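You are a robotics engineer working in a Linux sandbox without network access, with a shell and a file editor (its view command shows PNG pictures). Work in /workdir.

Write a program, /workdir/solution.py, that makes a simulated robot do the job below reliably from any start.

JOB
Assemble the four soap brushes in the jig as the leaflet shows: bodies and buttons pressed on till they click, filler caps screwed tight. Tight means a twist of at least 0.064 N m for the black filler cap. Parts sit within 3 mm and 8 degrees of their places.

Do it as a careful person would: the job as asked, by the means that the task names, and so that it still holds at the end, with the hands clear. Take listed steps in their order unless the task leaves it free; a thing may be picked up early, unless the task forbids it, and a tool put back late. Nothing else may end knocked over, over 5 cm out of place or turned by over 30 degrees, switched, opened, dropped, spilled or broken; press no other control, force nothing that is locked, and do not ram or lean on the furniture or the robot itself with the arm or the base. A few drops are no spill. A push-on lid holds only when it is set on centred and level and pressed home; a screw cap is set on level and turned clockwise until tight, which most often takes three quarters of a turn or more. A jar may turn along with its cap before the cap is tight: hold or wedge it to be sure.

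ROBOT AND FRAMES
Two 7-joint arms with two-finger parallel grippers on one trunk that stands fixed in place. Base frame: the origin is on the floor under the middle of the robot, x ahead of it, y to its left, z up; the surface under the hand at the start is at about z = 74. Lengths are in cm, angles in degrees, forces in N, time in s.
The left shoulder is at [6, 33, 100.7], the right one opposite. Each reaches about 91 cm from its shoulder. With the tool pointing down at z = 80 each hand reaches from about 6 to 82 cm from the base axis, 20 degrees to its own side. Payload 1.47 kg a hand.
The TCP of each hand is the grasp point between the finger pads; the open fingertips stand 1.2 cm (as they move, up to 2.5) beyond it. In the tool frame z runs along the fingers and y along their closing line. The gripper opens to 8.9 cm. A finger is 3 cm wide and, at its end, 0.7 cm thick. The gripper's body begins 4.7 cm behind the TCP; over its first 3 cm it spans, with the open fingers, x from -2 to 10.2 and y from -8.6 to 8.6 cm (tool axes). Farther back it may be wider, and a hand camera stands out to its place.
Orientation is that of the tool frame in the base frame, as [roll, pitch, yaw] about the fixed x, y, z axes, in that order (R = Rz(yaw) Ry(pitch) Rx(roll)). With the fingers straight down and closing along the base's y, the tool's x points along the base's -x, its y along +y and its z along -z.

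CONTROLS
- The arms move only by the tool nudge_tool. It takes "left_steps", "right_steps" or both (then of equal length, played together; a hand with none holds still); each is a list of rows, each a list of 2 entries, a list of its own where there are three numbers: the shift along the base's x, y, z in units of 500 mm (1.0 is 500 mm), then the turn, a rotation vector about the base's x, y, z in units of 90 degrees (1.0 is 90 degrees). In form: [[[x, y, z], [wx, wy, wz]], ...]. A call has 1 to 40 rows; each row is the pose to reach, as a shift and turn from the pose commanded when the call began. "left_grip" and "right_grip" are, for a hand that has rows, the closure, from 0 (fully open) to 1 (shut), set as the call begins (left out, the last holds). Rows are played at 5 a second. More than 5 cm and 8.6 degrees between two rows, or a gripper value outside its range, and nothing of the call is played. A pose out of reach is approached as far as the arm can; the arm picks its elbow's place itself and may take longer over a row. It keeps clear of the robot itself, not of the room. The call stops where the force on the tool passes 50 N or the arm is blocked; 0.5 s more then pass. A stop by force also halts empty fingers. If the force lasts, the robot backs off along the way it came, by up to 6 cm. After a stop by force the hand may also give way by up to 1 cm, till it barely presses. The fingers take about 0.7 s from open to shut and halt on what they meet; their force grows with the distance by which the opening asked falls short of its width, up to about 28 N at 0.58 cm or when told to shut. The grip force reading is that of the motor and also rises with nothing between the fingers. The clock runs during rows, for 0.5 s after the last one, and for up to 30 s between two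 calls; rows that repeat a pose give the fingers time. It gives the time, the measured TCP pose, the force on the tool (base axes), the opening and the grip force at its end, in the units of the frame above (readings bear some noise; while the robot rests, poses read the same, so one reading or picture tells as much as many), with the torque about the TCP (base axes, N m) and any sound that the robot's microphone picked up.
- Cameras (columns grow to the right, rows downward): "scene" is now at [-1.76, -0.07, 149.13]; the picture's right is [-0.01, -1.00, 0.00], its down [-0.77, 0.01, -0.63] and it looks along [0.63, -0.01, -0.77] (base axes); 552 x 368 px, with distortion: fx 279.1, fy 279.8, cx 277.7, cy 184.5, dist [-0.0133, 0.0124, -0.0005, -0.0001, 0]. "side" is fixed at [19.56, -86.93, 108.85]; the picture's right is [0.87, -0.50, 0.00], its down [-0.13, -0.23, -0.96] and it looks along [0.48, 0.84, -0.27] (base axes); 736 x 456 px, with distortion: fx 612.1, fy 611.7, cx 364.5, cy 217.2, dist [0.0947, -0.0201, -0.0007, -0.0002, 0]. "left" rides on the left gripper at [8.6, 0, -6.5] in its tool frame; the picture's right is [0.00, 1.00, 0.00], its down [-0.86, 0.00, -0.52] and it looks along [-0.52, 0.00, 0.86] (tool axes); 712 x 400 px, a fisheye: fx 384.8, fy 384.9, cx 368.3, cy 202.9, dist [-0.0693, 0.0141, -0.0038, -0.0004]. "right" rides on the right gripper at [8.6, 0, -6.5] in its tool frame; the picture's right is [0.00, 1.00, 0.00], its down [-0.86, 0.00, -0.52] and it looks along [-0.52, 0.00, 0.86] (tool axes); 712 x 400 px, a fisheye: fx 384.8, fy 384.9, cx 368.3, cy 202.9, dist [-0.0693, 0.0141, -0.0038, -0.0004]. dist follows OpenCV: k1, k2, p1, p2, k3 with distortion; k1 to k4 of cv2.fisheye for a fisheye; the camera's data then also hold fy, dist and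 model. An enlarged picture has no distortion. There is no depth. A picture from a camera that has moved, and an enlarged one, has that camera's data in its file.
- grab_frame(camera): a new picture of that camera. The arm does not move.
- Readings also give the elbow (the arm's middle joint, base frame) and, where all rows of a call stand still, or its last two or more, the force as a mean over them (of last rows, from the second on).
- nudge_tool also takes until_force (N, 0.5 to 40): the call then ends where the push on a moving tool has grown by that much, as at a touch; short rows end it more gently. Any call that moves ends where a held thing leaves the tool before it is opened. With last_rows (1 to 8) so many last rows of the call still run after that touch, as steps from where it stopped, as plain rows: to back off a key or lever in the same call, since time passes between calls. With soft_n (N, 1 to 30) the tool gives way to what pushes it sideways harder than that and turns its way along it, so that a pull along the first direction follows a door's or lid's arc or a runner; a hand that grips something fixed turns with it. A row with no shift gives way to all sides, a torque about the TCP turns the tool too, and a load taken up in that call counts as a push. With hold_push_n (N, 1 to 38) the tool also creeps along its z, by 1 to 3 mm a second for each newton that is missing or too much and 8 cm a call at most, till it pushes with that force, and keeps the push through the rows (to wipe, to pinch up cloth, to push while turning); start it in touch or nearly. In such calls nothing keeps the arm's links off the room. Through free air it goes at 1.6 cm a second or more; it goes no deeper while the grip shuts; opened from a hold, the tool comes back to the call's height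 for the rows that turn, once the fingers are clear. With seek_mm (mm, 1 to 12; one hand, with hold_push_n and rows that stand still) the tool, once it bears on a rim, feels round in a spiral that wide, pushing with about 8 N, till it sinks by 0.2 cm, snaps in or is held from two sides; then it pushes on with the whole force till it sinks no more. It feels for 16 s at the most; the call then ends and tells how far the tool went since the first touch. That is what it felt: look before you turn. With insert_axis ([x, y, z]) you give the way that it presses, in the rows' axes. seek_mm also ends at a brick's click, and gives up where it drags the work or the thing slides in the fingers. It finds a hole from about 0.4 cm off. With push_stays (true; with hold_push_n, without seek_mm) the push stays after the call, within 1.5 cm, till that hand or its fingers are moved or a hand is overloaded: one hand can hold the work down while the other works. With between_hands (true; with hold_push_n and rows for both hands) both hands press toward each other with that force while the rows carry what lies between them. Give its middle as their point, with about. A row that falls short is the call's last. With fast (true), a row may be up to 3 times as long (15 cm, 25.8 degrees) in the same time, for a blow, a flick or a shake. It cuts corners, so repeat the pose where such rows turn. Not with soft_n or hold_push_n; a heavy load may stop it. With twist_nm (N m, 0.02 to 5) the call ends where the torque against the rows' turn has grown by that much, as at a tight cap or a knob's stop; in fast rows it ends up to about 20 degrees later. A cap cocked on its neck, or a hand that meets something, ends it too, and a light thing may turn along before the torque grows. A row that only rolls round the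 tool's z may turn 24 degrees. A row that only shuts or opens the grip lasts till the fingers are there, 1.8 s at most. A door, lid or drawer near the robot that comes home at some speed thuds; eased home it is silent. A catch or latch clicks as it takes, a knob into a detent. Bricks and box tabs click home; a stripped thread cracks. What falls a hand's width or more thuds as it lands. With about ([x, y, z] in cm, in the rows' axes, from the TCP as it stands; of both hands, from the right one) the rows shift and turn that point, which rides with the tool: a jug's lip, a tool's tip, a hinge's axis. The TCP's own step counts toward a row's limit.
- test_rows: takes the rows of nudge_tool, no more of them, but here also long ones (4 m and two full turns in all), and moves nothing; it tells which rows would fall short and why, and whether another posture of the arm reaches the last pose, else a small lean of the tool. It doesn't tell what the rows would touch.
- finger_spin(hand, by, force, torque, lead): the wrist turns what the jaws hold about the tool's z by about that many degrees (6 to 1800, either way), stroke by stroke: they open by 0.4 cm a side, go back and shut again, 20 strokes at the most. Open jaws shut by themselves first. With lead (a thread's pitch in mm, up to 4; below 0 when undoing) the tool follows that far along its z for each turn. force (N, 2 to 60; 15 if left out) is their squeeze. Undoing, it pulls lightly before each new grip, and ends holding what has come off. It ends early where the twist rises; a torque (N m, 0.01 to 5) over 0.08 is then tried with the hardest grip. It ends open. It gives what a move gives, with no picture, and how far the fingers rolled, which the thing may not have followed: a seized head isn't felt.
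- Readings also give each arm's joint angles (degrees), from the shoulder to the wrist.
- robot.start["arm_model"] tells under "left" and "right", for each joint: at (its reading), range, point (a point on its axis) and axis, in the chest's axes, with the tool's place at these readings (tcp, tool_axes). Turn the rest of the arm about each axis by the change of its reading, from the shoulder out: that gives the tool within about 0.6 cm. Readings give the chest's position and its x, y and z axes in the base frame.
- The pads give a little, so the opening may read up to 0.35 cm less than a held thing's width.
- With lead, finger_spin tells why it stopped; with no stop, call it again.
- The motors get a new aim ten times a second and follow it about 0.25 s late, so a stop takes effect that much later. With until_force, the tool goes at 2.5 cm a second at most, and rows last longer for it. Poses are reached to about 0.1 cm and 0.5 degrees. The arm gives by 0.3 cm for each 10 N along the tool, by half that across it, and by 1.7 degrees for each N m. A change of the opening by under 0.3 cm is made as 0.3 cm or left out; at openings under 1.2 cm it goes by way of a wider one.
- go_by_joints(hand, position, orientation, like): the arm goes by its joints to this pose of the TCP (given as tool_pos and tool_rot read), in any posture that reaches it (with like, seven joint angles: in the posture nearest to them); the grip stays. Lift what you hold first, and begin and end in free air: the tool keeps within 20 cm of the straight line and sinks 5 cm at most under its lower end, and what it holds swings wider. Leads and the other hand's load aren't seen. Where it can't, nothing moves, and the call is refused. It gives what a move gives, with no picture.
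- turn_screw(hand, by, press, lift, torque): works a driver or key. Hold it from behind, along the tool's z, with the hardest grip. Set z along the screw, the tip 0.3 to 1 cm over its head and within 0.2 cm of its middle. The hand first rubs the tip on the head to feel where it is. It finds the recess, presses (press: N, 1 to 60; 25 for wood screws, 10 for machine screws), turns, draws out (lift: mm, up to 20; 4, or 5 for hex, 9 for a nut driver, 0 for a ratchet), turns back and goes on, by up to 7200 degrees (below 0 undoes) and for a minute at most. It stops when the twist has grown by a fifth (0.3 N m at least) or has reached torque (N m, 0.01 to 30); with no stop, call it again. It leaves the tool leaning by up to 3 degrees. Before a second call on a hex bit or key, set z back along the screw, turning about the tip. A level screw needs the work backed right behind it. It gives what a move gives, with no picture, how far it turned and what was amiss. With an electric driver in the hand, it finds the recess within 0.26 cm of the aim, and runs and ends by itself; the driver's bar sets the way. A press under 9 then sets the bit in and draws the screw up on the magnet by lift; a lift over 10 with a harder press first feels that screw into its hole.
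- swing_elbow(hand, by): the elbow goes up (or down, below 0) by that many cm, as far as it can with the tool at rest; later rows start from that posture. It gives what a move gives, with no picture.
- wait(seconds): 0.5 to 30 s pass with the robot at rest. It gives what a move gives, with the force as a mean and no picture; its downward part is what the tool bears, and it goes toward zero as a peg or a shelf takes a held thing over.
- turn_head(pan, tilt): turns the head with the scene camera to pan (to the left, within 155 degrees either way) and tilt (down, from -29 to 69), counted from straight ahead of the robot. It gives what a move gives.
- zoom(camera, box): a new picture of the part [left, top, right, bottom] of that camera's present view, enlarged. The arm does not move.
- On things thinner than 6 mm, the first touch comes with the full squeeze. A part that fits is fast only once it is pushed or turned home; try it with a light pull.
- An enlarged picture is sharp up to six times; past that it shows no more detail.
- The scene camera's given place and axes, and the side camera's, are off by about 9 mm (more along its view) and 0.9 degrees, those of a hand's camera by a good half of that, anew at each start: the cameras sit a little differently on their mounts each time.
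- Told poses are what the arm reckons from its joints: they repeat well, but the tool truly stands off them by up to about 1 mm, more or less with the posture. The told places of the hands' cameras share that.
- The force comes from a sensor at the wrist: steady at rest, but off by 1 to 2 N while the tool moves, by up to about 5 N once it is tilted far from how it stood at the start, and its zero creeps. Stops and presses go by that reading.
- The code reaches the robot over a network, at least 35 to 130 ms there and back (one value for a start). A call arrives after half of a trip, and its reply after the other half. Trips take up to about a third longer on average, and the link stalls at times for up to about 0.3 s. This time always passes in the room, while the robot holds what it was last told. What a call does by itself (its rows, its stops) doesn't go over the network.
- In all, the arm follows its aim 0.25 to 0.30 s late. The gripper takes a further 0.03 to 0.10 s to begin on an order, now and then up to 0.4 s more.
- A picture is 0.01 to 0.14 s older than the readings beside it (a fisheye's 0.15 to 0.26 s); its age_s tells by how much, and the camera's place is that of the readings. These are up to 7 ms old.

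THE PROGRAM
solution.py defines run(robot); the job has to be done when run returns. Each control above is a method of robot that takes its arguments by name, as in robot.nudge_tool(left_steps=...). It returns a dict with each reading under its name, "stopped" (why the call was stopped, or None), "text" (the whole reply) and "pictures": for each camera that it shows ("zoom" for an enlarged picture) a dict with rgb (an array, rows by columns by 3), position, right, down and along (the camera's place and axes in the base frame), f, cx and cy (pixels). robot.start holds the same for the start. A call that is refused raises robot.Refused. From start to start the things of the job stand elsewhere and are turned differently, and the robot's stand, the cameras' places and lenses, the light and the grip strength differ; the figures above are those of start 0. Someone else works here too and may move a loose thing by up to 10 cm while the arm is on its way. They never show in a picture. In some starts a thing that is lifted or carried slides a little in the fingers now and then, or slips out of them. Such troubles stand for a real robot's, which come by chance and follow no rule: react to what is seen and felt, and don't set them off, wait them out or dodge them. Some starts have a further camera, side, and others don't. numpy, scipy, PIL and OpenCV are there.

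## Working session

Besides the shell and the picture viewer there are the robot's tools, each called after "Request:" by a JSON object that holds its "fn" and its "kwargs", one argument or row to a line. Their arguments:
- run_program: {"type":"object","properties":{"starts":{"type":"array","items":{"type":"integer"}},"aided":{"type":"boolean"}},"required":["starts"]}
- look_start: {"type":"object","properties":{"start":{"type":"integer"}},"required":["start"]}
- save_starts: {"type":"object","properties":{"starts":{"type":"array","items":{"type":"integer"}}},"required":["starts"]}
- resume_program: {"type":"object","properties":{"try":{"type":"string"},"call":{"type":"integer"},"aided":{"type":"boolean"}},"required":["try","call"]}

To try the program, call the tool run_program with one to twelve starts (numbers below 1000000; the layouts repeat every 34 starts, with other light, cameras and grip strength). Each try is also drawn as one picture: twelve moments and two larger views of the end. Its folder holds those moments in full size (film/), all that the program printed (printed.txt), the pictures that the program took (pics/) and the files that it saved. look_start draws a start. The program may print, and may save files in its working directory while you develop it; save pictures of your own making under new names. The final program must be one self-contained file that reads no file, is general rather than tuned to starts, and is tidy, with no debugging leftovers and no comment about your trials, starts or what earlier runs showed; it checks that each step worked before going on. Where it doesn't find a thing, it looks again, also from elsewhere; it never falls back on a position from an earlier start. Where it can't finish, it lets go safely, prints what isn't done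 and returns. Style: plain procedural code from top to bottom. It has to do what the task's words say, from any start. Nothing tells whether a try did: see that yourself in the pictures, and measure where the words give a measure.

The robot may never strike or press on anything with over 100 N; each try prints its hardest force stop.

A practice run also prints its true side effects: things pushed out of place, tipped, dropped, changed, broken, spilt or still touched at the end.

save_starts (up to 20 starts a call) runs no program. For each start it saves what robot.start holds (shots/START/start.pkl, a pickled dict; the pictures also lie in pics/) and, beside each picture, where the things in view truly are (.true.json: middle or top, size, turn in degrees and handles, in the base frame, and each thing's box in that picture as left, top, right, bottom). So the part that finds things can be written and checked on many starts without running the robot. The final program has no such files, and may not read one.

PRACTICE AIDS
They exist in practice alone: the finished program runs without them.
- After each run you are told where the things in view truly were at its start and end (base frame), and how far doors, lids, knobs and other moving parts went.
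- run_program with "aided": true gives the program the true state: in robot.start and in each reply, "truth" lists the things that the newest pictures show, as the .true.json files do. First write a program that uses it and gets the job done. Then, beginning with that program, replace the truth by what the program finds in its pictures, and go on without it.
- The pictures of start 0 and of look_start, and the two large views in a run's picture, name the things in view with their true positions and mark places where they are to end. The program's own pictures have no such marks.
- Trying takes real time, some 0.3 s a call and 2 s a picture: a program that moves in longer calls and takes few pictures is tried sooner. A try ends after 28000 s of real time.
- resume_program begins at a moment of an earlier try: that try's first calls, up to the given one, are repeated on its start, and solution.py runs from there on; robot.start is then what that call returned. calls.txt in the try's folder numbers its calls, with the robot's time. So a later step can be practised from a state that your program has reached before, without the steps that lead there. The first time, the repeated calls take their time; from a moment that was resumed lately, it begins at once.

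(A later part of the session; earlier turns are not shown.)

```bash
cd /workdir && ls && wc -l src/* && cat dev/build.sh dev/log.sh
```

```text
__pycache__
dev
pics
runs
shots
solution.py
src
start0
v
  185 src/10_core.py
  191 src/20_camera.py
  189 src/30_space.py
  247 src/35_shapes.py
   90 src/40_bench.py
  172 src/45_stock.py
  148 src/50_plan.py
  148 src/60_hands.py
  198 src/65_seat.py
   67 src/70_run.py
   75 src/dev_log.py
 1710 total
#!/bin/bash
# usage: [RESUME=run/c_x.pkl] [STOP=kindN] [ALL=1] [EXP=file] build.sh
cd /workdir
cat src/[0-9]*.py src/dev_log.py $EXP > solution.py
R=None; [ -n "$RESUME" ] && R="'/workdir/runs/$RESUME'"
echo "RESUME = $R; STOP_AT = '$STOP'; DUMP_ALL = ${ALL:-0}" >> solution.py
python -m py_compile solution.py && python -m pyflakes solution.py 2>/dev/null
[ -n "$RESUME" ] && python -c "import pickle;print('resume at call',pickle.load(open('/workdir/runs/$RESUME','rb'))[1])"
exit 0
#!/bin/bash
# usage: log.sh RUN [from-pattern] ; env V=1 shows pushes
f=$(ls -d /workdir/runs/$1* | head -1)/log.txt
P='dump d|   mount|   push|   turn'; [ -n "$V" ] && P='dump d|   mount'
if [ -n "$2" ]; then sed -n "/$2/,\$p" $f; else cat $f; fi | grep -Ev "$P" | cut -c1-${W:-200}
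```

```bash
cd /workdir && cat src/00* src/10_core.py src/20_camera.py src/30_space.py
```

```text
"""Assembles four soap brushes in their jig, in the order of the leaflet.

Lengths are in cm, angles in degrees, forces in N. A pose is a 4 x 4 matrix. The jig's frame has
its origin on the plate in the middle of the row of pockets, with x toward the cradles. A part's
frame has its origin in the middle of its underside (a body's: under its bore), with z upward.
"""
import cv2
import numpy as np
from scipy import ndimage
from scipy.optimize import least_squares
from scipy.spatial.transform import Rotation

HANDS = ("left", "right")
SHOULDER = {"left": np.array([6.0, 33.0, 100.7]), "right": np.array([6.0, -33.0, 100.7])}
FULL_OPENING = 8.88
UP = np.array([0.0, 0.0, 1.0])
HUES = {"green": 122.0, "blue": 211.0, "pink": 341.0, "yellow": 49.0, "orange": 17.0}
BRUSH_COLOURS = ("green", "blue", "pink", "yellow")
KINDS = ("pad", "body", "plunger", "button", "cap")
ROUND = {"plunger": "white", "button": "orange", "cap": "black"}

TABLE_Z = 74.0
PLATE_HEIGHT = 2.1
MAT_HEIGHT = 0.9
STATION_Y = (9.9, 3.3, -3.3, -9.9)
LABEL_X = -3.72
NECK_X = 11.2

state = {}


# ---------------------------------------------------------------- geometry

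def turn(axis, angle):
    """Rotation matrix about a named base axis or about a vector."""
    if isinstance(axis, str):
        axis = np.eye(3)["xyz".index(axis)]
    return Rotation.from_rotvec(np.asarray(axis, float) * angle, degrees=True).as_matrix()


def pose_of(position=(0, 0, 0), rotation=np.eye(3)):
    pose = np.eye(4)
    pose[:3, :3], pose[:3, 3] = rotation, position
    return pose


def shifted(pose, shift):
    return pose_of(pose[:3, 3] + shift, pose[:3, :3])


def inverse(pose):
    return np.linalg.inv(pose)


def carried(pose, points):
    """Points given in a frame, expressed outside it. Takes one pose or a stack of them."""
    points = np.asarray(points, float)
    origin = pose[..., :3, 3] if points.ndim == 1 else pose[..., None, :3, 3]
    return points @ np.swapaxes(pose[..., :3, :3], -1, -2) + origin


def unit(vectors):
    return vectors / np.maximum(np.linalg.norm(vectors, axis=-1, keepdims=True), 1e-9)


def wrap(angle):
    return (angle + 180.0) % 360.0 - 180.0


def heading(vectors):
    return np.degrees(np.arctan2(vectors[..., 1], vectors[..., 0]))


def angle_between(first, second):
    return np.degrees(np.arccos(np.clip(np.sum(first * second, axis=-1), -1.0, 1.0)))


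def rotation_vector(rotation):
    return Rotation.from_matrix(rotation).as_rotvec(degrees=True)


def tool_rotation(yaw, tilt=0.0):
    """Fingers down with the camera on the side that yaw points to; tilt swings them that way."""
    return turn("z", yaw) @ turn("y", -tilt) @ np.diag([1.0, -1.0, -1.0])


def fingertip(width):
    """How far the fingertips stand beyond the TCP at an opening."""
    return np.interp(width, [0, 1.2, 2.2, 3.2, 4, 5, 7, FULL_OPENING],
                     [2.46, 2.53, 2.53, 2.5, 2.44, 2.27, 1.89, 1.24])


CAMERA_MOUNT = pose_of([8.62, 0.0, -6.45], turn("y", -31.2) @ turn("z", 90))


# ---------------------------------------------------------------- moving the arms

def command(name, **arguments):
    state["reply"] = getattr(state["robot"], name)(**arguments)
    return state["reply"]


def reading(hand, name):
    return np.array(state["reply"][hand + "_" + name], float)


def tool_pose(hand):
    rotation = Rotation.from_euler("xyz", reading(hand, "tool_rot"), degrees=True)
    return pose_of(reading(hand, "tool_pos"), rotation.as_matrix())


def rows_for(poses, base):
    return [[((pose[:3, 3] - base[:3, 3]) / 50).tolist(),
             (rotation_vector(pose[:3, :3] @ base[:3, :3].T) / 90).tolist()] for pose in poses]


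def play(hand, poses, width=None, loaded=False, **options):
    """Plays poses as rows and keeps track of the commanded pose. Returns why it stopped, if so."""
    if width is not None:
        options[hand + "_grip"] = float(np.clip(1 - width / FULL_OPENING, 0, 1))
    options[hand + "_steps"] = rows_for(poses, state["aim"][hand])
    reply = command("nudge_tool", **options)
    state["clicked"] |= "heard: snap" in reply["text"]
    error = tool_pose(hand)[:3, 3] - poses[-1][:3, 3]
    if reply["stopped"] or (not loaded and np.linalg.norm(error) > 0.5):
        state["aim"][hand], state["trust"][hand] = tool_pose(hand), 1
        return reply["stopped"] or "fell short"
    state["aim"][hand] = poses[-1]
    if not loaded:
        state["trust"][hand] = min(state["trust"][hand] + 1, 4)
        twist = rotation_vector(tool_pose(hand)[:3, :3] @ poses[-1][:3, :3].T)
        share = 1 / state["trust"][hand]
        state["aim"][hand] = pose_of(poses[-1][:3, 3] + share * error,
                                     turn(twist, share / 2) @ poses[-1][:3, :3])
    return None


def lean_and_yaw(pose):
    """Splits the tool's orientation into a lean (a level rotation vector) and a yaw."""
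    axis = np.cross(-UP, pose[:3, 2])
    lean = unit(axis) * angle_between(-UP, pose[:3, 2])
    return lean, heading(turn(lean, -1) @ pose[:3, 0])


def between(hand, start, end, step=4.0, wrist=0.0):
    """Rows from start to end. The yaw goes the way round that keeps the last joint in range."""
    (lean0, yaw0), (lean1, yaw1) = lean_and_yaw(start), lean_and_yaw(end)
    bearing0, bearing1 = (heading(pose[:3, 3] - SHOULDER[hand]) for pose in (start, end))
    yaw0 = bearing0 + wrist + wrap(yaw0 - bearing0 - wrist)
    yaw1 = bearing1 + wrap(yaw1 - bearing1)
    if abs(wrap(yaw1 - yaw0)) < 20:
        yaw1 = yaw0 + wrap(yaw1 - yaw0)
    way = end[:3, 3] - start[:3, 3]
    count = int(max(np.linalg.norm(way) / step,
                    np.hypot(np.linalg.norm(lean1 - lean0), yaw1 - yaw0) / 7.5)) + 1
    return [pose_of(start[:3, 3] + way * share,
                    turn(lean0 + (lean1 - lean0) * share, 1)
                    @ tool_rotation(yaw0 + (yaw1 - yaw0) * share))
            for share in np.arange(1, count + 1) / count]


def move(hand, *waypoints, width=None, settle=0, step=4.0):
    """Goes through free air by straight legs. Returns why it stopped, if it did."""
    wrist = reading(hand, "joint angles")[6] * (1 if hand == "left" else -1)
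    poses, start = [], state["aim"][hand]
    for waypoint in waypoints:
        leg = between(hand, start, waypoint, step, wrist if abs(wrist) > 120 else 0.0)
        if len(leg) > 2:
            leg = (between(hand, start, leg[0], step / 2, wrist) + leg[1:-1]
                   + between(hand, leg[-2], waypoint, step / 2.5))
        poses += leg
        start = waypoint
    poses += [start] * settle
    while poses:
        turns = [np.linalg.norm(row[1]) for row in rows_for(poses[:40], state["aim"][hand])]
        count = next((index for index, size in enumerate(turns) if size > 1.8), len(turns))
        stopped = play(hand, poses[:count], width)
        if stopped:
            return stopped
        poses = poses[count:]
    return None


def set_width(hand, width):
    return play(hand, [state["aim"][hand]], width, loaded=True)


# ---------------------------------------------------------------- cameras

def view_of(camera, picture):
    """A picture with its camera's corrected pose and with its colour cast taken out."""
    axes = np.array([picture["right"], picture["down"], picture["along"]], float).T
    told = pose_of(picture["position"], Rotation.from_matrix(axes).as_matrix())
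    return {"camera": camera, "told": told, "pose": told @ state["mount_error"][camera],
            "image": picture["rgb"].astype(np.float32) * state["white"][camera],
            "focal": np.array([picture["f"], picture.get("fy", picture["f"])]),
            "middle": np.array([picture["cx"], picture["cy"]]),
            "model": picture.get("model"), "dist": picture.get("dist")}


def project(view, points):
    local = (np.asarray(points, float) - view["pose"][:3, 3]) @ view["pose"][:3, :3]
    flat = local[..., :2] / np.maximum(local[..., 2:], 1e-3)
    radius = np.maximum(np.linalg.norm(flat, axis=-1, keepdims=True), 1e-9)
    if view["model"] == "fisheye":
        angle = np.arctan(radius)
        flat = flat * angle / radius * np.polyval([*view["dist"][::-1], 1.0], angle ** 2)
    elif view["model"]:
        flat = flat * np.polyval([view["dist"][1], view["dist"][0], 1.0], radius ** 2)
    return flat * view["focal"] + view["middle"]


def in_picture(view, pixels, margin=2):
    size = np.array(view["image"].shape[1::-1])
    return np.all((pixels > margin) & (pixels < size - 1 - margin), axis=-1)


def sample(image, pixels, border=cv2.BORDER_REPLICATE):
    """Reads an image at a two-dimensional array of pixels."""
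    pixels = np.clip(pixels, -5000, 5000).astype(np.float32)
    return cv2.remap(image, pixels[..., 0], pixels[..., 1], cv2.INTER_LINEAR, borderMode=border)


def take(camera, points=None):
    """A new picture; with points, enlarged on them. A hand's picture is placed by its tool's readings."""
    robot, lens = state["robot"], state["lens"][camera]
    told = tool_pose(camera) @ CAMERA_MOUNT if camera in HANDS else lens["told"]
    if points is None:
        picture = robot.grab_frame(camera=camera)["pictures"][camera]
    else:
        pixels = project(dict(lens, pose=told @ state["mount_error"][camera]), points)
        size = np.array(lens["image"].shape[1::-1])
        low = np.clip(pixels.min(0), 0, size - 40)
        high = np.clip(pixels.max(0), low + 40, size)
        picture = robot.zoom(camera=camera, box=[int(value) for value in (*low, *high)])["pictures"]["zoom"]
    if camera in HANDS:
        state["offsets"][camera].append(told[:3, 3] - picture["position"])
        picture = dict(picture, position=picture["position"] + np.median(state["offsets"][camera][-7:], axis=0))
        log("      mount", camera, state["offsets"][camera][-1], told[:3, 3])
    view = view_of(camera, picture)
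    if points is None:
        state["lens"][camera] = view
    return view


def around(point, radius):
    return point + radius * np.vstack([np.eye(3), -np.eye(3)])


def floor_grid(frame, xs, ys, height, cell):
    """A level grid of points in a frame; rows run along its x, columns along its y."""
    x, y = np.meshgrid(np.arange(*xs, cell), np.arange(*ys, cell), indexing="ij")
    return carried(frame, np.stack([x, y, np.full_like(x, height)], -1).reshape(-1, 3)).reshape(*x.shape, 3)


def from_above(view, grid):
    return sample(view["image"], project(view, grid), cv2.BORDER_CONSTANT)


def blur(image, sigma):
    return cv2.GaussianBlur(image.astype(np.float32), (0, 0), sigma)


def ramp(values, low, high):
    return np.clip((values - low) / (high - low), 0, 1)


def hue_and_saturation(image):
    """Brightness beyond that of matt plastic counts as sheen and does not lessen the saturation."""
    hsv = cv2.cvtColor(np.maximum(image, 1).astype(np.float32), cv2.COLOR_RGB2HSV)
    return hsv[..., 0], hsv[..., 1] * hsv[..., 2] / (np.minimum(hsv[..., 2], 150) + 8)


def colour_mask(image, colour):
    """How much each pixel looks like the plastic of that colour, from 0 to 1."""
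    hue, saturation = hue_and_saturation(image)
    if colour == "black":
        return ramp(image[..., 0], 105, 80) * ramp(image[..., 0] / (image[..., 2] + 6), 1.3, 1.1)
    if colour == "white":
        return ramp(image[..., 0], 70, 95) * ramp(saturation, 0.32, 0.22)
    spread, least = {"green": (45, 0.15), "blue": (28, 0.30), "pink": (22, 0.2),
                     "yellow": (13, 0.42), "orange": (16, 0.58)}[colour]
    return (ramp(np.abs(wrap(hue - HUES[colour])), spread + 4, spread - 4)
            * ramp(saturation, least - 0.05, least + 0.05))


# ---------------------------------------------------------------- finding the jig

def label_points(jig):
    return carried(jig, [[LABEL_X, y, 0.05] for y in STATION_Y])


def tint_of(image):
    """Colour without brightness; a colour cast only adds a constant to it."""
    logs = np.log(image + 12)
    return logs - logs.mean(-1, keepdims=True)


def label_tints():
    """The direction in which each label's colour differs from grey, one column a colour."""
    hsv = np.float32([[[HUES[colour], 0.5, 200] for colour in BRUSH_COLOURS]])
    return unit(tint_of(cv2.cvtColor(hsv, cv2.COLOR_HSV2RGB)[0])).T


def search_jig(view):
    """Finds the row of four coloured labels. Returns how clear it is and the jig's rough pose."""
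    cell, best = 0.2, (0.0, None)
    for yaw in range(-30, 31, 3):
        frame = pose_of([60, 0, TABLE_Z + PLATE_HEIGHT], turn("z", yaw))
        grid = floor_grid(frame, (-35, 35), (-50, 50), 0, cell)
        tint = tint_of(cv2.blur(from_above(view, grid), (11, 3))) @ label_tints()
        beside = [np.roll(tint, shift, (0, 1)) for shift in ((0, 16), (0, -16), (8, 0), (-8, 0))]
        label = tint - np.max(beside, axis=0)
        stations = np.array([np.roll(label, -round(y / cell), 1) for y in STATION_Y])
        row = np.minimum(stations.max(-1).min(0), stations.max(0).min(-1))
        if row.max() > best[0]:
            middle = grid[np.unravel_index(row.argmax(), row.shape)]
            best = (row.max(), pose_of(middle, frame[:3, :3]) @ pose_of([-LABEL_X, 0, 0]))
    return best


def find_labels(view, jig, slack):
    """The pixel and the colour of each label that is wholly seen within slack of its place."""
    cell, found = 0.04, {}
    for index, y in enumerate(STATION_Y):
        eye = carried(inverse(jig), view["pose"][:3, 3])
        grid = floor_grid(jig, (LABEL_X - 1 - slack, LABEL_X + 1 + slack), (y - 3.2, y + 3.2), 0.05, cell)
        if eye[0] - LABEL_X > 0.36 * eye[2] or not in_picture(view, project(view, grid[40:-40, 30:-30])).all():
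            continue
        image = blur(from_above(view, grid), 1.5)
        shade = image / np.maximum(image.mean(-1, keepdims=True), 0.6 * np.percentile(image, 75))
        shade -= shade.mean(-1, keepdims=True)
        strengths = (shade - np.median(shade, axis=(0, 1))) @ label_tints()
        for colour, strength in zip(BRUSH_COLOURS, np.moveaxis(strengths, -1, 0)):
            level = np.sort(strength, axis=None)[-int(1.2 / cell ** 2)]
            count, _, boxes, middles = cv2.connectedComponentsWithStats(np.uint8(strength > 0.55 * level))
            for box, middle in zip(boxes[1:count] * cell, middles[1:count]):
                whole = 2.5 < box[2] < 3.3 and 0.7 < box[3] < 1.6 and box[4] * cell > 0.7 * box[2] * box[3]
                if whole and level > found.get(index, (0.1,))[0]:
                    point = sample(grid.astype(np.float32), middle[None, None])[0, 0]
                    found[index] = (level, project(view, point), colour)
    return {index: label[1:] for index, label in found.items()}


def mount_pose(error):
    return pose_of(error[:3], turn(error[3:6], 1))


def fit_mount(views, labels, jig, jig_is_known):
    """Fits a camera's mounting error, and the jig's pose unless it is known, to the labels' pixels."""
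    def jig_pose(values):
        return pose_of(jig[:3, 3] + values[6:9], turn("z", values[9]) @ jig[:3, :3])

    def misfit(values):
        points, gaps = label_points(jig_pose(values)), []
        for view, found in zip(views, labels):
            pixels = project(dict(view, pose=view["told"] @ mount_pose(values)), points)
            gaps += [pixels[index] - pixel for index, (pixel, _) in found.items()]
        spread = [0.5] * 6 + ([0.001] * 4 if jig_is_known else [5, 5, 0.04, 5])
        return np.concatenate(gaps + [0.5 * values / spread])

    result = least_squares(misfit, np.zeros(10), loss="soft_l1")
    return mount_pose(result.x), jig_pose(result.x), np.median(np.abs(result.fun[:-10]))


def balance_white(camera, views, jig):
    """Sets a camera's colour gains so that the mat beside the jig shows as a faintly blue mid grey."""
    colours = []
    for view in views:
        grid = floor_grid(jig, (-6, 16), (-41, 41), MAT_HEIGHT - PLATE_HEIGHT, 0.5)
        beside = np.abs(carried(inverse(jig), grid.reshape(-1, 3))[:, 1]) > 16
        image = from_above(view, grid).reshape(-1, 3)
        colours.append(image[beside & (image.min(-1) > 50)])
    mat = np.concatenate(colours)
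    tint, level = np.median(tint_of(mat), axis=0), np.median(mat.mean(-1))
    state["white"][camera] *= np.float32([0.955, 1.01, 1.035] / np.exp(1.1 * tint) * 125 / level)


# ---------------------------------------------------------------- room to move

def box_corners(xs, ys, zs):
    return np.array([[x, y, z] for x in xs for y in ys for z in zs], float)


def disc_corners(radius, zs, x=0.0, y=0.0):
    angles = np.radians(np.arange(0, 360, 30))
    return np.array([[x + radius * np.cos(a), y + radius * np.sin(a), z] for a in angles for z in zs])


MAT_Z, FLOOR_Z = MAT_HEIGHT - PLATE_HEIGHT, -PLATE_HEIGHT
MAT = box_corners((-6.2, 17.2), (-42, 42), (FLOOR_Z, MAT_Z))
PLATE = box_corners((-4.4, 15.4), (-13.7, 13.7), (MAT_Z, 0))
FENCES = [box_corners((-5.1, 16.1), (-5, 5), (MAT_Z, -0.3)), box_corners((0.5, 10.5), (-14.4, 14.4), (MAT_Z, -0.3))]
POCKETS = [box_corners((-2.78, 2.78), (y - 1.98, y + 1.98), (0, 1.05)) for y in STATION_Y]
CRADLES = [box_corners((10.3, 12.1), (y - 2.1, y + 2.1), (0, 3.25)) for y in STATION_Y]
HOLDERS = [disc_corners(0.95, (MAT_Z, MAT_Z + 0.45), 6.5, -19.4 - 5.8 * index) for index in range(4)]
BINS = [box_corners((20.5, 46), (26, 60), (FLOOR_Z, 8.5)), box_corners((-10, 18), (46, 66), (FLOOR_Z, 4.5))]
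LEAFLET = [box_corners((25 + 0.42 * rise, 46), (-29, 27), (FLOOR_Z, FLOOR_Z + rise + 1.5))
           for rise in np.arange(0, 28, 1.5)]
BLOCKS = {
    "pad": [box_corners((-2.3, 2.3), (-1.5, 1.5), (0, 2.2)), disc_corners(0.6, (2.2, 2.6))],
    "body": [box_corners((-2.7, 3), (-1.72, 1.72), (0, 2)), box_corners((3, 13.35), (-1.5, 1.5), (0, 2)),
             disc_corners(0.7, (2, 2.8), NECK_X)],
    "plunger": [disc_corners(0.6, (0, 2.4))],
    "button": [disc_corners(1.1, (0, 1.3))],
    "cap": [disc_corners(1.1, (0, 1.4))],
}
MIDDLE = {"pad": np.array([0, 0, 1.85]), "body": np.array([5.3, 0, 1.0]), "plunger": np.array([0, 0, 1.2]),
          "button": np.array([0, 0, 0.65]), "cap": np.array([0, 0, 0.7])}
MAP_CELL, MAP_CORNER, MAP_SIZE = 0.1, np.array([-45.0, -75.0]), (920, 1500)


def map_cells(points):
    bench = state["bench"]
    flat = (points[..., :2] - bench[:2, 3]) @ bench[:2, :2]
    return np.clip(np.rint((flat - MAP_CORNER) / MAP_CELL), 0, np.array(MAP_SIZE) - 1).astype(np.int32)


def height_map(blocks):
    """Heights above the floor of the table with convex blocks standing on it."""
    heights = np.full(MAP_SIZE, state["bench"][2, 3] + FLOOR_Z, np.float32)
    for block in sorted(blocks, key=lambda corners: corners[:, 2].max()):
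        hull = cv2.convexHull(np.ascontiguousarray(map_cells(block)[:, ::-1]))
        cv2.fillConvexPoly(heights, hull, float(block[:, 2].max()))
    return heights


def height_at(heights, points):
    cells = map_cells(points)
    return heights[cells[..., 0], cells[..., 1]]


def middle_of(part):
    return carried(part["pose"], MIDDLE[part["kind"]])


def blocks_of(part):
    return [carried(part["pose"], block) for block in BLOCKS[part["kind"]]]


def obstacles(*ignored):
    """Height maps of all but the ignored parts, widened by a narrow, a middling and a wide margin."""
    blocks = [carried(state["bench"], block)
              for block in [MAT, PLATE] + FENCES + POCKETS + CRADLES + HOLDERS + BINS + LEAFLET]
    for part in state["parts"]:
        if not any(part is other for other in ignored):
            blocks += blocks_of(part)
    heights = height_map(blocks)
    return [cv2.dilate(heights, cv2.getStructuringElement(cv2.MORPH_ELLIPSE, (size, size))) for size in (3, 9, 17)]


def finger_points(narrow, wide):
    """The outside of both fingers as they move between two openings, in the tool's frame."""
    tip, points = fingertip(narrow), []
    for side in (-1, 1):
        for y in np.linspace(narrow / 2, wide / 2 + 0.72, 3):
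            points += [[x, side * y, tip] for x in np.linspace(-1.5, 1.5, 7)]
            points += [[x, side * y, tip - back] for x in (-1.5, 1.5) for back in (0.6, 1.2, 2, 3)]
        points += [[x, side * (wide / 2 + 1.45), tip - back] for x in (-1.3, -0.45, 0.45, 1.3) for back in (0.95, 2.4)]
    return np.array(points)


def hand_points(wide):
    """The outside of the knuckles, the gripper's body, the camera and the wrist, in the tool's frame."""
    points = [[x, y, z] for z, out in ((-1.2, 2.7), (-3, 4.2)) for x in (-1.9, 1.9)
              for y in np.linspace(-wide / 2 - out, wide / 2 + out, 7)]
    points += [[x, y, z] for z in (-4.7, -7.7) for x in (-2, 2) for y in np.linspace(-1, 1, 9) * (4.6 + wide / 2)]
    points += [[x, y, z] for z in (-4.7, -8) for x in (6, 10.2) for y in (-3, -1, 1, 3)]
    points += [[-5.9, y, z] for y in (-1.8, 1.8) for z in (-8, -12)]
    return np.vstack([points, disc_corners(3.9, (-9, -12)), disc_corners(5.5, (-15,)), disc_corners(6.5, (-20,))])


def clearance(poses, points, heights):
    """How far the lowest of the points stays above the map at each pose."""
    placed = carried(poses, points)
    return np.min(placed[..., 2] - height_at(heights, placed), axis=-1)


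def stretch(hand, poses):
    """Distance from the shoulder to the wrist, which is 64.9 when the arm is straight."""
    to_shoulder = SHOULDER[hand] - carried(poses, [0, 0, -24.7])
    along = np.sum(to_shoulder * poses[..., :3, 2], axis=-1)
    return np.hypot(along, np.sqrt(np.sum(to_shoulder ** 2, axis=-1) - along ** 2) - 7.6)


def strain(hand, poses):
    """How awkward poses are for an arm; infinite where it should not go."""
    length = stretch(hand, poses)
    outward = poses[..., :3, 3] - SHOULDER[hand]
    wind = np.abs(wrap(heading(poses[..., :3, 0] + poses[..., :3, 2] * poses[..., 2:3, 0]) - heading(outward)))
    lean = angle_between(poses[..., :3, 2], -UP)
    across = heading(outward) * (1 if hand == "right" else -1)
    cost = (3 * ramp(length, 61, 64.3) ** 2 + ramp(length, 36, 28) + (wind / 110) ** 2
            + (lean / 40) ** 2 + 2 * ramp(wind, 125, 155) + 3 * ramp(across, 40, 70))
    allowed = (length < 64.3) & (length > 26) & (wind < np.interp(lean, [25, 45], [155, 60])) & (lean < 57)
    return np.where(allowed, cost, np.inf)


def travel(hand, goal, width=None, load=None, settle=1):
    """Goes to a pose, over whatever lies between. The load is the part in the hand."""
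    for other in HANDS:
        if other != hand and state["busy"] == other:
            park(other)
    state["busy"] = hand
    start, opening = state["aim"][hand], max(float(reading(hand, "width")), width or 0)
    points = [finger_points(0, opening), hand_points(opening)]
    if load:
        points += [carried(load["grasp"], block) for block in BLOCKS[load["kind"]]]
    way = np.array(between(hand, start, goal, step=0.7))
    way = np.array([step for pair in zip([start, *way], way) for step in between(hand, *pair, step=0.35)])
    heights = obstacles(load)[2]
    if np.linalg.norm(goal[:2, 3] - start[:2, 3]) > 5:
        heights = np.maximum(heights, state["bench"][2, 3] + MAT_Z + 2.2)
    lack = 1.2 - clearance(way, np.vstack(points), heights)
    height = np.max(np.where(lack > 0, way[:, 2, 3] + lack, 0))
    corners = [shifted(pose, UP * (height - pose[2, 3])) for pose in (start, goal) if height > pose[2, 3] + 0.2]
    return move(hand, *corners, goal, width=width, settle=settle)


def park(hand):
    """Takes a hand to its side of the table, out of the other's way and of the head's view."""
    goal = pose_of([34, SHOULDER[hand][1] * 1.45, 103], tool_rotation(0, 10))
    state["busy"] = None
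    if "bench" in state:
        travel(hand, goal, settle=0)
    else:
        move(hand, goal)
    state["busy"] = None


def eye_pose(point, yaw, tilt, distance, above):
    """The tool pose that has a point so many degrees above the middle of the hand's picture."""
    rotation = tool_rotation(yaw, tilt)
    sight = rotation @ CAMERA_MOUNT[:3, :3] @ turn("x", above)[:, 2]
    return pose_of(point - sight * distance - rotation @ CAMERA_MOUNT[:3, 3], rotation)


def viewpoint(hand, point, distance, earlier=()):
    """A clear pose to look at a point from, at an angle to the earlier views."""
    bearing = heading(point - SHOULDER[hand])
    poses = np.array([eye_pose(point, bearing + yaw, tilt, distance, above) for yaw in range(-75, 76, 15)
                      for tilt in range(0, 46, 9) for above in (-8, 0, 8, 15)])
    sights = unit(carried(poses, CAMERA_MOUNT[:3, 3]) - point)
    points = np.vstack([finger_points(FULL_OPENING, FULL_OPENING), hand_points(FULL_OPENING)])
    heights = np.maximum(obstacles()[2], state["bench"][2, 3] + MAT_Z + 2)
    cost = strain(hand, poses) + ((angle_between(sights, UP) - 27) / 12) ** 2
    cost += np.where(clearance(poses, points, heights) < 1.5, np.inf, 0) + 3 * ramp(stretch(hand, poses), 60, 63)
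    lines = point + sights[:, None] * np.arange(3.0, 12.0, 0.5)[:, None]
    cost += 5 * np.any(lines[..., 2] < height_at(heights, lines), axis=1)
    for view in earlier:
        cost += 6 * ramp(angle_between(sights, unit(view["pose"][:3, 3] - point)), 36, 0)
    return poses[np.argmin(cost)] if np.isfinite(cost.min()) else None


def nearer_hand(point):
    return min(HANDS, key=lambda hand: np.linalg.norm(point - SHOULDER[hand]) - 4 * (hand == state["busy"]))


def look(hand, point, radius, distance, earlier=()):
    """An enlarged picture of a place from a new viewpoint, or None if there is no such viewpoint."""
    pose = viewpoint(hand, point, distance, earlier)
    if pose is None:
        return None
    travel(hand, pose, width=FULL_OPENING, settle=2)
    return take(hand, around(point, radius))cat: 'src/00*': No such file or directory
```

```bash
cd /workdir && cat src/35_shapes.py src/40_bench.py
```

```text
# ---------------------------------------------------------------- the parts' edges
# Edges are a table with one row for each bit of edge: its point, its direction, the normals of the
# two faces that meet there, its weight if both faces are seen, and its weight if only one is.

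def circle(radius, x=0.0):
    angles = np.radians(np.arange(0, 360, 10))
    return np.column_stack([x + radius * np.cos(angles), radius * np.sin(angles), 0 * angles])


def mirrored(half):
    """A closed outline from the corners of its half on the +y side, listed from +x to -x."""
    return np.array([[x, y, 0] for x, y in half] + [[x, -y, 0] for x, y in half[::-1]], float)


def rim(outline, inset, z, slopes, crease=1.0, silhouette=1.0):
    """A level edge round an outline. The slopes are the elevations of its faces' normals."""
    rows = []
    for start, end in zip(outline, np.roll(outline, -1, 0)):
        length, along = np.linalg.norm(end - start), unit(end - start)
        outward, count = np.cross(along, UP), int(length / 0.25) + 1
        faces = [np.cos(slope) * outward + np.sin(slope) * UP for slope in np.radians(slopes)]
        for share in (np.arange(count) + 0.5) / count:
            point = start + (end - start) * share - inset * outward + z * UP
            rows.append([*point, *along, *faces[0], *faces[1], crease * length / count, silhouette * length / count])
    return np.array(rows)


def flank(outline, low, high):
    """The upright edges at an outline's corners; they count where they are part of the silhouette."""
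    outward = np.cross(unit(np.roll(outline, -1, 0) - outline), UP)
    count = int((high - low) / 0.15) + 1
    return np.array([[*(corner + (low + (high - low) * share) * UP), *UP, *before, *after, 0, (high - low) / count]
                     for corner, before, after in zip(outline, np.roll(outward, 1, 0), outward)
                     for share in (np.arange(count) + 0.5) / count])


def drum(outline, low, high, bevels, crease):
    """An upright prism with a bevel at its lower and at its upper edge."""
    foot, top = bevels
    return np.vstack([rim(outline, foot, low, (-90, -45), crease), rim(outline, 0, low + foot, (-45, 0), 0),
                      flank(outline, low + foot, high - top),
                      rim(outline, 0, high - top, (0, 45), crease), rim(outline, top, high, (45, 90), crease)])


PAD_OUTLINE = mirrored([(2.29, 1.38), (2.17, 1.5), (-2.17, 1.5), (-2.29, 1.38)])
BODY_OUTLINE = mirrored([(13.4, 0.45), (13.1, 1.15), (12.2, 1.5), (9.0, 1.5), (6.0, 1.3), (3.6, 1.35), (1.85, 1.7),
                         (-1.7, 1.7), (-2.45, 1.2), (-2.7, 0.3)])
WINDOW_OUTLINE = mirrored([(9.25, 0.45), (8.9, 0.8), (4.85, 0.8), (4.5, 0.45)])
EDGES = {
    "pad": np.vstack([drum(PAD_OUTLINE, 1.53, 2.18, (0.1, 0.1), 0.02), rim(circle(0.43), 0, 2.6, (90, 90), 0.5)]),
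    "body": np.vstack([drum(BODY_OUTLINE, 0, 1.98, (0.1, 0.06), 0.05), rim(WINDOW_OUTLINE, 0, 2.0, (90, 90), 0.3),
                       rim(circle(0.68), 0, 2.0, (90, 90), 1.0), rim(circle(0.41, NECK_X), 0, 2.8, (90, 90), 3.0)]),
    "plunger": np.vstack([drum(circle(0.6), 0, 2.4, (0.12, 0.08), 0.4)]
                         + [rim(circle(0.6), 0, z, (0, 0), 0.3) for z in (0.6, 0.75)]),
    "button": np.vstack([drum(circle(1.1), 0, 1.28, (0.04, 0.04), 0.1), rim(circle(0.65), 0, 0, (-90, -90), 1.5)]),
    "cap": np.vstack([drum(circle(1.08), 0, 1.39, (0.02, 0.03), 0.2), rim(circle(0.71), 0, 0, (-90, -90), 1.5)]),
}


def model_of(kind, colour, xs=(-9, 99), above=-1.0):
    """What the fit needs to know of a part, or of the piece of it within xs and above a height."""
    edges = EDGES[kind]
    edges = edges[(edges[:, 0] > xs[0]) & (edges[:, 0] < xs[1]) & (edges[:, 2] > above)]
    low, high = edges[:, :3].min(0), edges[:, :3].max(0)
    return {"edges": edges, "colour": colour, "middle": (low + high) / 2, "size": np.linalg.norm(high - low)}


# ---------------------------------------------------------------- fitting edges to pictures

def magnification(view, points):
    """Pixels for each cm at the points."""
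    return view["focal"][0] / ((points - view["pose"][:3, 3]) @ view["pose"][:3, 2])


def visible_edges(view, edges, pose):
    """The points, pixels, normals in the picture and weights of the bits of edge that face a camera."""
    sight = carried(inverse(pose), view["pose"][:3, 3]) - edges[:, :3]
    facing = sum(np.sum(edges[:, start:start + 3] * sight, axis=1) > 0 for start in (6, 9))
    weights = np.choose(facing, [0, edges[:, 13], edges[:, 12]])
    edges, weights = edges[weights > 0], weights[weights > 0]
    points = carried(pose, edges[:, :3])
    pixels = project(view, points)
    along = project(view, points + 0.01 * edges[:, 3:6] @ pose[:3, :3].T) - pixels
    weights = weights * np.linalg.norm(along, axis=1) / (0.01 * magnification(view, points))
    return points, pixels, unit(along[:, ::-1] * [1, -1]), weights


def features(view, point, colour):
    """The picture as smooth channels in which a change of colour counts more than one of brightness."""
    if view.get("features for") != colour:
        logs = np.log(blur(view["image"], max(0.012 * magnification(view, point), 0.8)) + 20)
        level, weight = logs.mean(-1, keepdims=True), 0.45 if colour in HUES else 0.85
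        view.update({"features for": colour, "features": 2.9 * (logs - level) + weight * level})
    return view["features"]


def edge_field(view, point, colour, cell):
    """A small picture of how clearly edges run at each angle, and its scale."""
    scale = 1 / (cell * magnification(view, point))
    fine = cv2.resize(features(view, point, colour), None, fx=2 * scale, fy=2 * scale, interpolation=cv2.INTER_AREA)
    down, right = np.gradient(fine, axis=(0, 1))
    double = np.stack([np.sum(right ** 2 - down ** 2, -1), np.sum(2 * right * down, -1)], -1)
    field = double / (np.linalg.norm(double, axis=-1, keepdims=True) + 0.045 ** 2)
    mask = colour_mask(cv2.resize(view["image"], field.shape[1::-1], interpolation=cv2.INTER_AREA), colour)
    field *= cv2.dilate(np.float32(mask), np.ones((7, 7)))[..., None]
    return cv2.resize(blur(field, 1.6), None, fx=0.5, fy=0.5, interpolation=cv2.INTER_AREA), scale


def search_poses(views, model, rotations, middles, count, handicap=0.0):
    """The few poses, among these rotations and places of the model's middle, that best explain the pictures."""
    centre, cell = middles.mean((0, 1)), np.interp(model["size"], [4, 16], [0.07, 0.13])
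    fields = [edge_field(view, centre, model["colour"], cell) for view in views]
    places = [(project(view, middles) + 0.5) * scale - 0.5 for view, (_, scale) in zip(views, fields)]
    found = []
    for rotation in rotations:
        score, pose = -handicap, pose_of(centre - rotation @ model["middle"], rotation)
        for view, (field, scale), place in zip(views, fields, places):
            _, pixels, normals, weights = visible_edges(view, model["edges"], pose)
            offsets = np.int32(np.rint((pixels - project(view, centre)) * scale)).clip(-150, 150)
            reach = int(np.abs(offsets).max(initial=1))
            template = np.zeros((2 * reach + 1, 2 * reach + 1, 2), np.float32)
            double = np.column_stack([normals[:, 0] ** 2 - normals[:, 1] ** 2, 2 * normals[:, 0] * normals[:, 1]])
            np.add.at(template, (offsets[:, 1] + reach, offsets[:, 0] + reach), double * weights[:, None])
            padded = cv2.copyMakeBorder(field, reach, reach, reach, reach, cv2.BORDER_CONSTANT)
            match = cv2.matchTemplate(padded, template, cv2.TM_CCORR)
            score = score + sample(match, place, cv2.BORDER_CONSTANT) - 0.15 * weights.sum()
        found.append((score.max(), shifted(pose, middles.reshape(-1, 3)[score.argmax()] - centre)))
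    return [pose for _, pose in sorted(found, key=lambda entry: -entry[0])[:count]]


def edge_gaps(view, model, pose, reach):
    """For each visible bit of edge: how far off the nearest clear edge in the picture is, and how clear."""
    channels = features(view, carried(pose, model["middle"]), model["colour"])
    points, pixels, normals, weights = visible_edges(view, model["edges"], pose)
    offsets, zoom = np.linspace(-reach, reach, 41), magnification(view, points)[:, None, None]
    line = pixels[:, None] + normals[:, None] * offsets[:, None] * zoom
    steps = [0.02 * zoom * direction[:, None] for direction in (normals, normals[:, ::-1] * [1, -1])]
    across, along = (np.linalg.norm(sample(channels, line + step) - sample(channels, line - step), axis=-1)
                     for step in steps)
    summit = (across >= np.roll(across, 1, 1)) & (across >= np.roll(across, -1, 1)) & (np.abs(offsets) < reach)
    clear = np.maximum(across - along, 0) * summit * in_picture(view, pixels)[:, None]
    nearest = np.argmax(np.sqrt(clear) * np.exp(-(offsets / reach) ** 2), axis=1)
    clear = clear[np.arange(len(points)), nearest]
    return points, normals / zoom[:, 0], weights, offsets[nearest], clear ** 2 / (clear ** 2 + 0.06 ** 2)


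def refine_pose(views, model, pose, expected=None, spread=(3, 3, 3, 60, 60, 60), axes=np.eye(3)):
    """Moves a pose onto the edges in the pictures. Returns it with the matched and the whole length of edge.

    The spread tells by how much, along and about the axes, it is likely to differ from the expected pose.
    """
    expected, middle = pose if expected is None else expected, model["middle"]
    stiffness = 0.03 / np.array(spread)[:, None] * np.kron(np.eye(2), axes.T)
    for reach in (0.25, 0.25, 0.18, 0.18, 0.12, 0.12, 0.08, 0.06, 0.06, 0.06):
        centre, rows, gaps, trust, whole = carried(pose, middle), [], [], [], 0.0
        for view in views:
            points, normals, weights, offsets, clear = edge_gaps(view, model, pose, reach)
            slopes = np.column_stack([np.sum((project(view, points + 0.01 * axis) - project(view, points)) * normals, 1)
                                      for axis in np.eye(3)]) / 0.01
            rows.append(np.hstack([slopes, np.radians(np.cross(points - centre, slopes))]))
            gaps.append(offsets)
            trust.append(weights * clear)
            whole += weights.sum()
        rows, gaps, trust = np.vstack(rows), np.concatenate(gaps), np.concatenate(trust)
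        back = np.concatenate([carried(expected, middle) - centre, rotation_vector(expected[:3, :3] @ pose[:3, :3].T)])
        change = np.zeros(6)
        for _ in range(4):
            root = np.sqrt(trust / (1 + ((gaps - rows @ change) / (0.3 * reach)) ** 2))
            change = np.linalg.lstsq(np.vstack([rows * root[:, None], stiffness]),
                                     np.concatenate([gaps * root, stiffness @ back]), rcond=None)[0]
        rotation = turn(change[3:], 1) @ pose[:3, :3]
        pose = pose_of(centre + change[:3] - rotation @ middle, rotation)
    return pose, np.sum(trust * np.exp(-(gaps / 0.05) ** 2)), whole


def lattice(centre, spans, step, axes=np.eye(3)):
    """Points round a centre, as an array with one row for each column of them."""
    ticks = [np.arange(-round(span / step), round(span / step) + 1) * step for span in spans]
    return centre + np.stack(np.meshgrid(*ticks), -1).reshape(-1, len(ticks[2]), 3) @ axes.T


def fit_near(view, model, expected, spans, spread, axes=np.eye(3), pitches=(0,)):
    """The pose near an expected one that a picture shows, and the share of the edges that match."""
    seen = in_picture(view, project(view, carried(expected, model["edges"][:, :3])))
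    model = dict(model, edges=model["edges"][seen | ~seen.any()])
    rotations = [turn(axes[:, 1], pitch) @ expected[:3, :3] for pitch in pitches]
    middles = lattice(carried(expected, model["middle"]), spans, 0.07, axes)
    starts = [expected] + search_poses([view], model, rotations, middles, 2)
    pose, matched, whole = max((refine_pose([view], model, start, expected, spread, axes) for start in starts),
                               key=lambda fit: fit[1])
    return pose, matched / whole


def leanings(tilts, step):
    """Rotations that lean the z axis by these angles, in directions about a step apart."""
    return [turn("z", yaw) @ turn("y", tilt) @ turn("z", -yaw) for tilt in tilts
            for yaw in np.linspace(0, 360, max(1, round(360 * np.sin(np.radians(tilt)) / step)), endpoint=False)]


def likely_rotations(kind, toppled):
    """The ways in which a part may stand; for pads and bodies either the upright or the toppled ways."""
    if kind == "body":
        leans = [turn("x", roll) for roll in (30, -30, 90, -90, 180)] if toppled else leanings([0], 1) + [
            turn("y", pitch) for pitch in (-9, 9)]
        return [turn("z", yaw) @ lean for yaw in range(0, 360, 3) for lean in leans]
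    if kind == "pad":
        leans = leanings((55, 90, 165) if toppled else (0, 17, 34), 22)
        return [lean @ turn("z", spin) for lean in leans for spin in range(0, 180, 15 if toppled else 9)]
    return leanings(range(0, 181, 15), 15)


def likeness(views, model, pose):
    """How much the inside of a part's outline shows the part's colour."""
    inside = carried(pose, (model["edges"][::7, :3] + model["middle"]) / 2)
    return np.mean([colour_mask(sample(view["image"], project(view, inside)[None]), model["colour"]) for view in views])


def judge_fit(views, part, model, pose):
    """The merit of a pose and the share of its edges that match. Each view may be a little off."""
    fits = [refine_pose([view], model, pose, spread=(0.05, 0.05, 0.05, 0.3, 0.3, 0.3)) for view in views]
    matched, whole = sum(fit[1] for fit in fits), sum(fit[2] for fit in fits)
    sunk = ramp(-clearance(pose, np.vstack(BLOCKS[part["kind"]]), state["lowest ground"]), 0.35, 1.0)
    unlike = ramp(likeness(views, model, pose), 0.5, 0.2) if part["kind"] in ROUND else 0.0
    share = matched / whole - 0.4 * (sunk + unlike)
    return (share - 0.45) * whole, share


def fit_loose(views, part, slack):
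    """The pose of a loose part within slack of its rough place, and the share of the edges that match."""
    kind, model, fits = part["kind"], model_of(part["kind"], part["colour"]), []
    middles = lattice(middle_of(part) + 0.4 * UP, (slack, slack, 1.0 + slack / 4), 0.08 + slack / 70)
    taken = np.zeros(middles.shape[:2], np.float32)
    for other in state["parts"]:
        if other["measured"] and other["colour"] == part["colour"] and other is not part:
            taken += 9 * (np.linalg.norm(middles - middle_of(other), axis=-1) < 1.0)
    flip = pose_of(model["middle"], turn("x", 180)) @ pose_of(-model["middle"])
    for toppled in (False,) if kind in ROUND else (False, True):
        for start in search_poses(views, model, likely_rotations(kind, toppled), middles, 5, taken):
            for pose in (start, start @ flip) if kind in ROUND else (start,):
                pose = refine_pose(views, model, pose)[0]
                fits.append((*judge_fit(views, part, model, pose), pose))
        _, share, pose = max(fits, key=lambda fit: fit[0])
        if share > 0.6:
            break
    return pose, share


# ---------------------------------------------------------------- getting to know the bench

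def find_jig():
    """The jig's rough pose as the head sees it. The head turns if the labels are not in view."""
    for pan, tilt in ((None, None), (0, 48), (25, 48), (-25, 48)):
        if pan is not None:
            command("turn_head", pan=pan, tilt=tilt)
        take("scene")
        view = take("scene", box_corners((40, 85), (-30, 40), (TABLE_Z,)))
        clearness, jig = search_jig(view)
        if clearness > 0.07:
            balance_white("scene", [view], jig)
            return jig
    return None


def calibrate_hand(hand, jig):
    """Looks at the labels from several sides to learn how the hand's camera sits and where the jig is."""
    side = 1 if hand == "right" else -1
    target = carried(jig, [LABEL_X, -3 * side, 0])
    views, labels = [], []
    for yaw, tilt, distance, above in ((0, 35, 27, 15), (-40, 22, 22, 5), (0, 38, 19, -8),
                                       (0, 0, 17, 20), (55, 5, 20, 18), (95, 0, 25, 6)):
        pose = eye_pose(target, heading(jig[:3, 0]) + side * yaw, tilt, distance, above)
        pose = shifted(pose, unit(SHOULDER[hand] - pose[:3, 3]) * max(0, stretch(hand, pose) - 62))
        travel(hand, pose, settle=3)
        views.append(take(hand))
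        if len(views) == 1:
            jig = settle_jig(views[0], jig)
            target = carried(jig, [LABEL_X, -3 * side, 0])
        labels.append(find_labels(views[-1], jig, 1.2))
    if sum(len(found) >= 2 for found in labels) < 4:
        return False
    balance_white(hand, views, jig)
    state["mount_error"][hand], state["jig"][hand], misfit = fit_mount(views, labels, jig, False)
    state["labels"] += labels
    log("cal", hand, misfit, [len(found) for found in labels], state["jig"][hand][:3, 3], heading(state["jig"][hand][:3, 0]))
    return misfit < 1.0


def settle_jig(view, jig):
    """The jig's pose as a nearer picture has it, if that shows the labels clearly."""
    clearness, nearer = search_jig(view)
    return nearer if clearness > 0.07 else jig


def calibrate_head(rough):
    """Makes the head's camera agree with the hands about where the labels are."""
    view = take("scene", carried(rough, box_corners((-10, 10), (-16, 16), (0,))))
    labels = find_labels(view, rough, 1.5)
    state["mount_error"]["scene"] = fit_mount([view], [labels], state["bench"], True)[0]
    return len(labels) >= 2


def read_labels():
    """The colour of each station's label, or None unless there is one of each colour."""
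    votes = np.array([[sum(found.get(station, (None, None))[1] == colour for found in state["labels"])
                       for colour in BRUSH_COLOURS] for station in range(4)])
    colours = [BRUSH_COLOURS[index] for index in votes.argmax(1)]
    return colours if len(set(colours)) == 4 else None


def prepare(robot):
    """Parks the hands, finds the jig and calibrates the cameras. Returns whether all that worked."""
    cameras = HANDS + ("scene",)
    state.clear()
    state.update(robot=robot, reply=robot.start, clicked=False, busy=None, parts=[], lost=[], labels=[], jig={},
                 mount_error={camera: np.eye(4) for camera in cameras},
                 white={camera: np.ones(3, np.float32) for camera in cameras})
    state["aim"] = {hand: tool_pose(hand) for hand in HANDS}
    state["trust"] = {hand: 2 for hand in HANDS}
    state["offsets"] = {hand: [] for hand in HANDS}
    state["lens"] = {camera: view_of(camera, robot.start["pictures"][camera]) for camera in cameras}
    for hand in HANDS:
        park(hand)
    rough = find_jig()
    if rough is None:
        return False
    state["bench"] = rough
    for hand in HANDS:
        if not any(calibrate_hand(hand, state["bench"]) for _ in range(2)):
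            return False
        state["bench"] = state["jig"][hand]
    park(state["busy"])
    state["ground"] = height_map([carried(state["bench"], block) for block in (MAT, PLATE)])
    state["lowest ground"] = cv2.erode(state["ground"], np.ones((9, 9)))
    state["colours"] = read_labels()
    return calibrate_head(rough) and state["colours"] is not None
```

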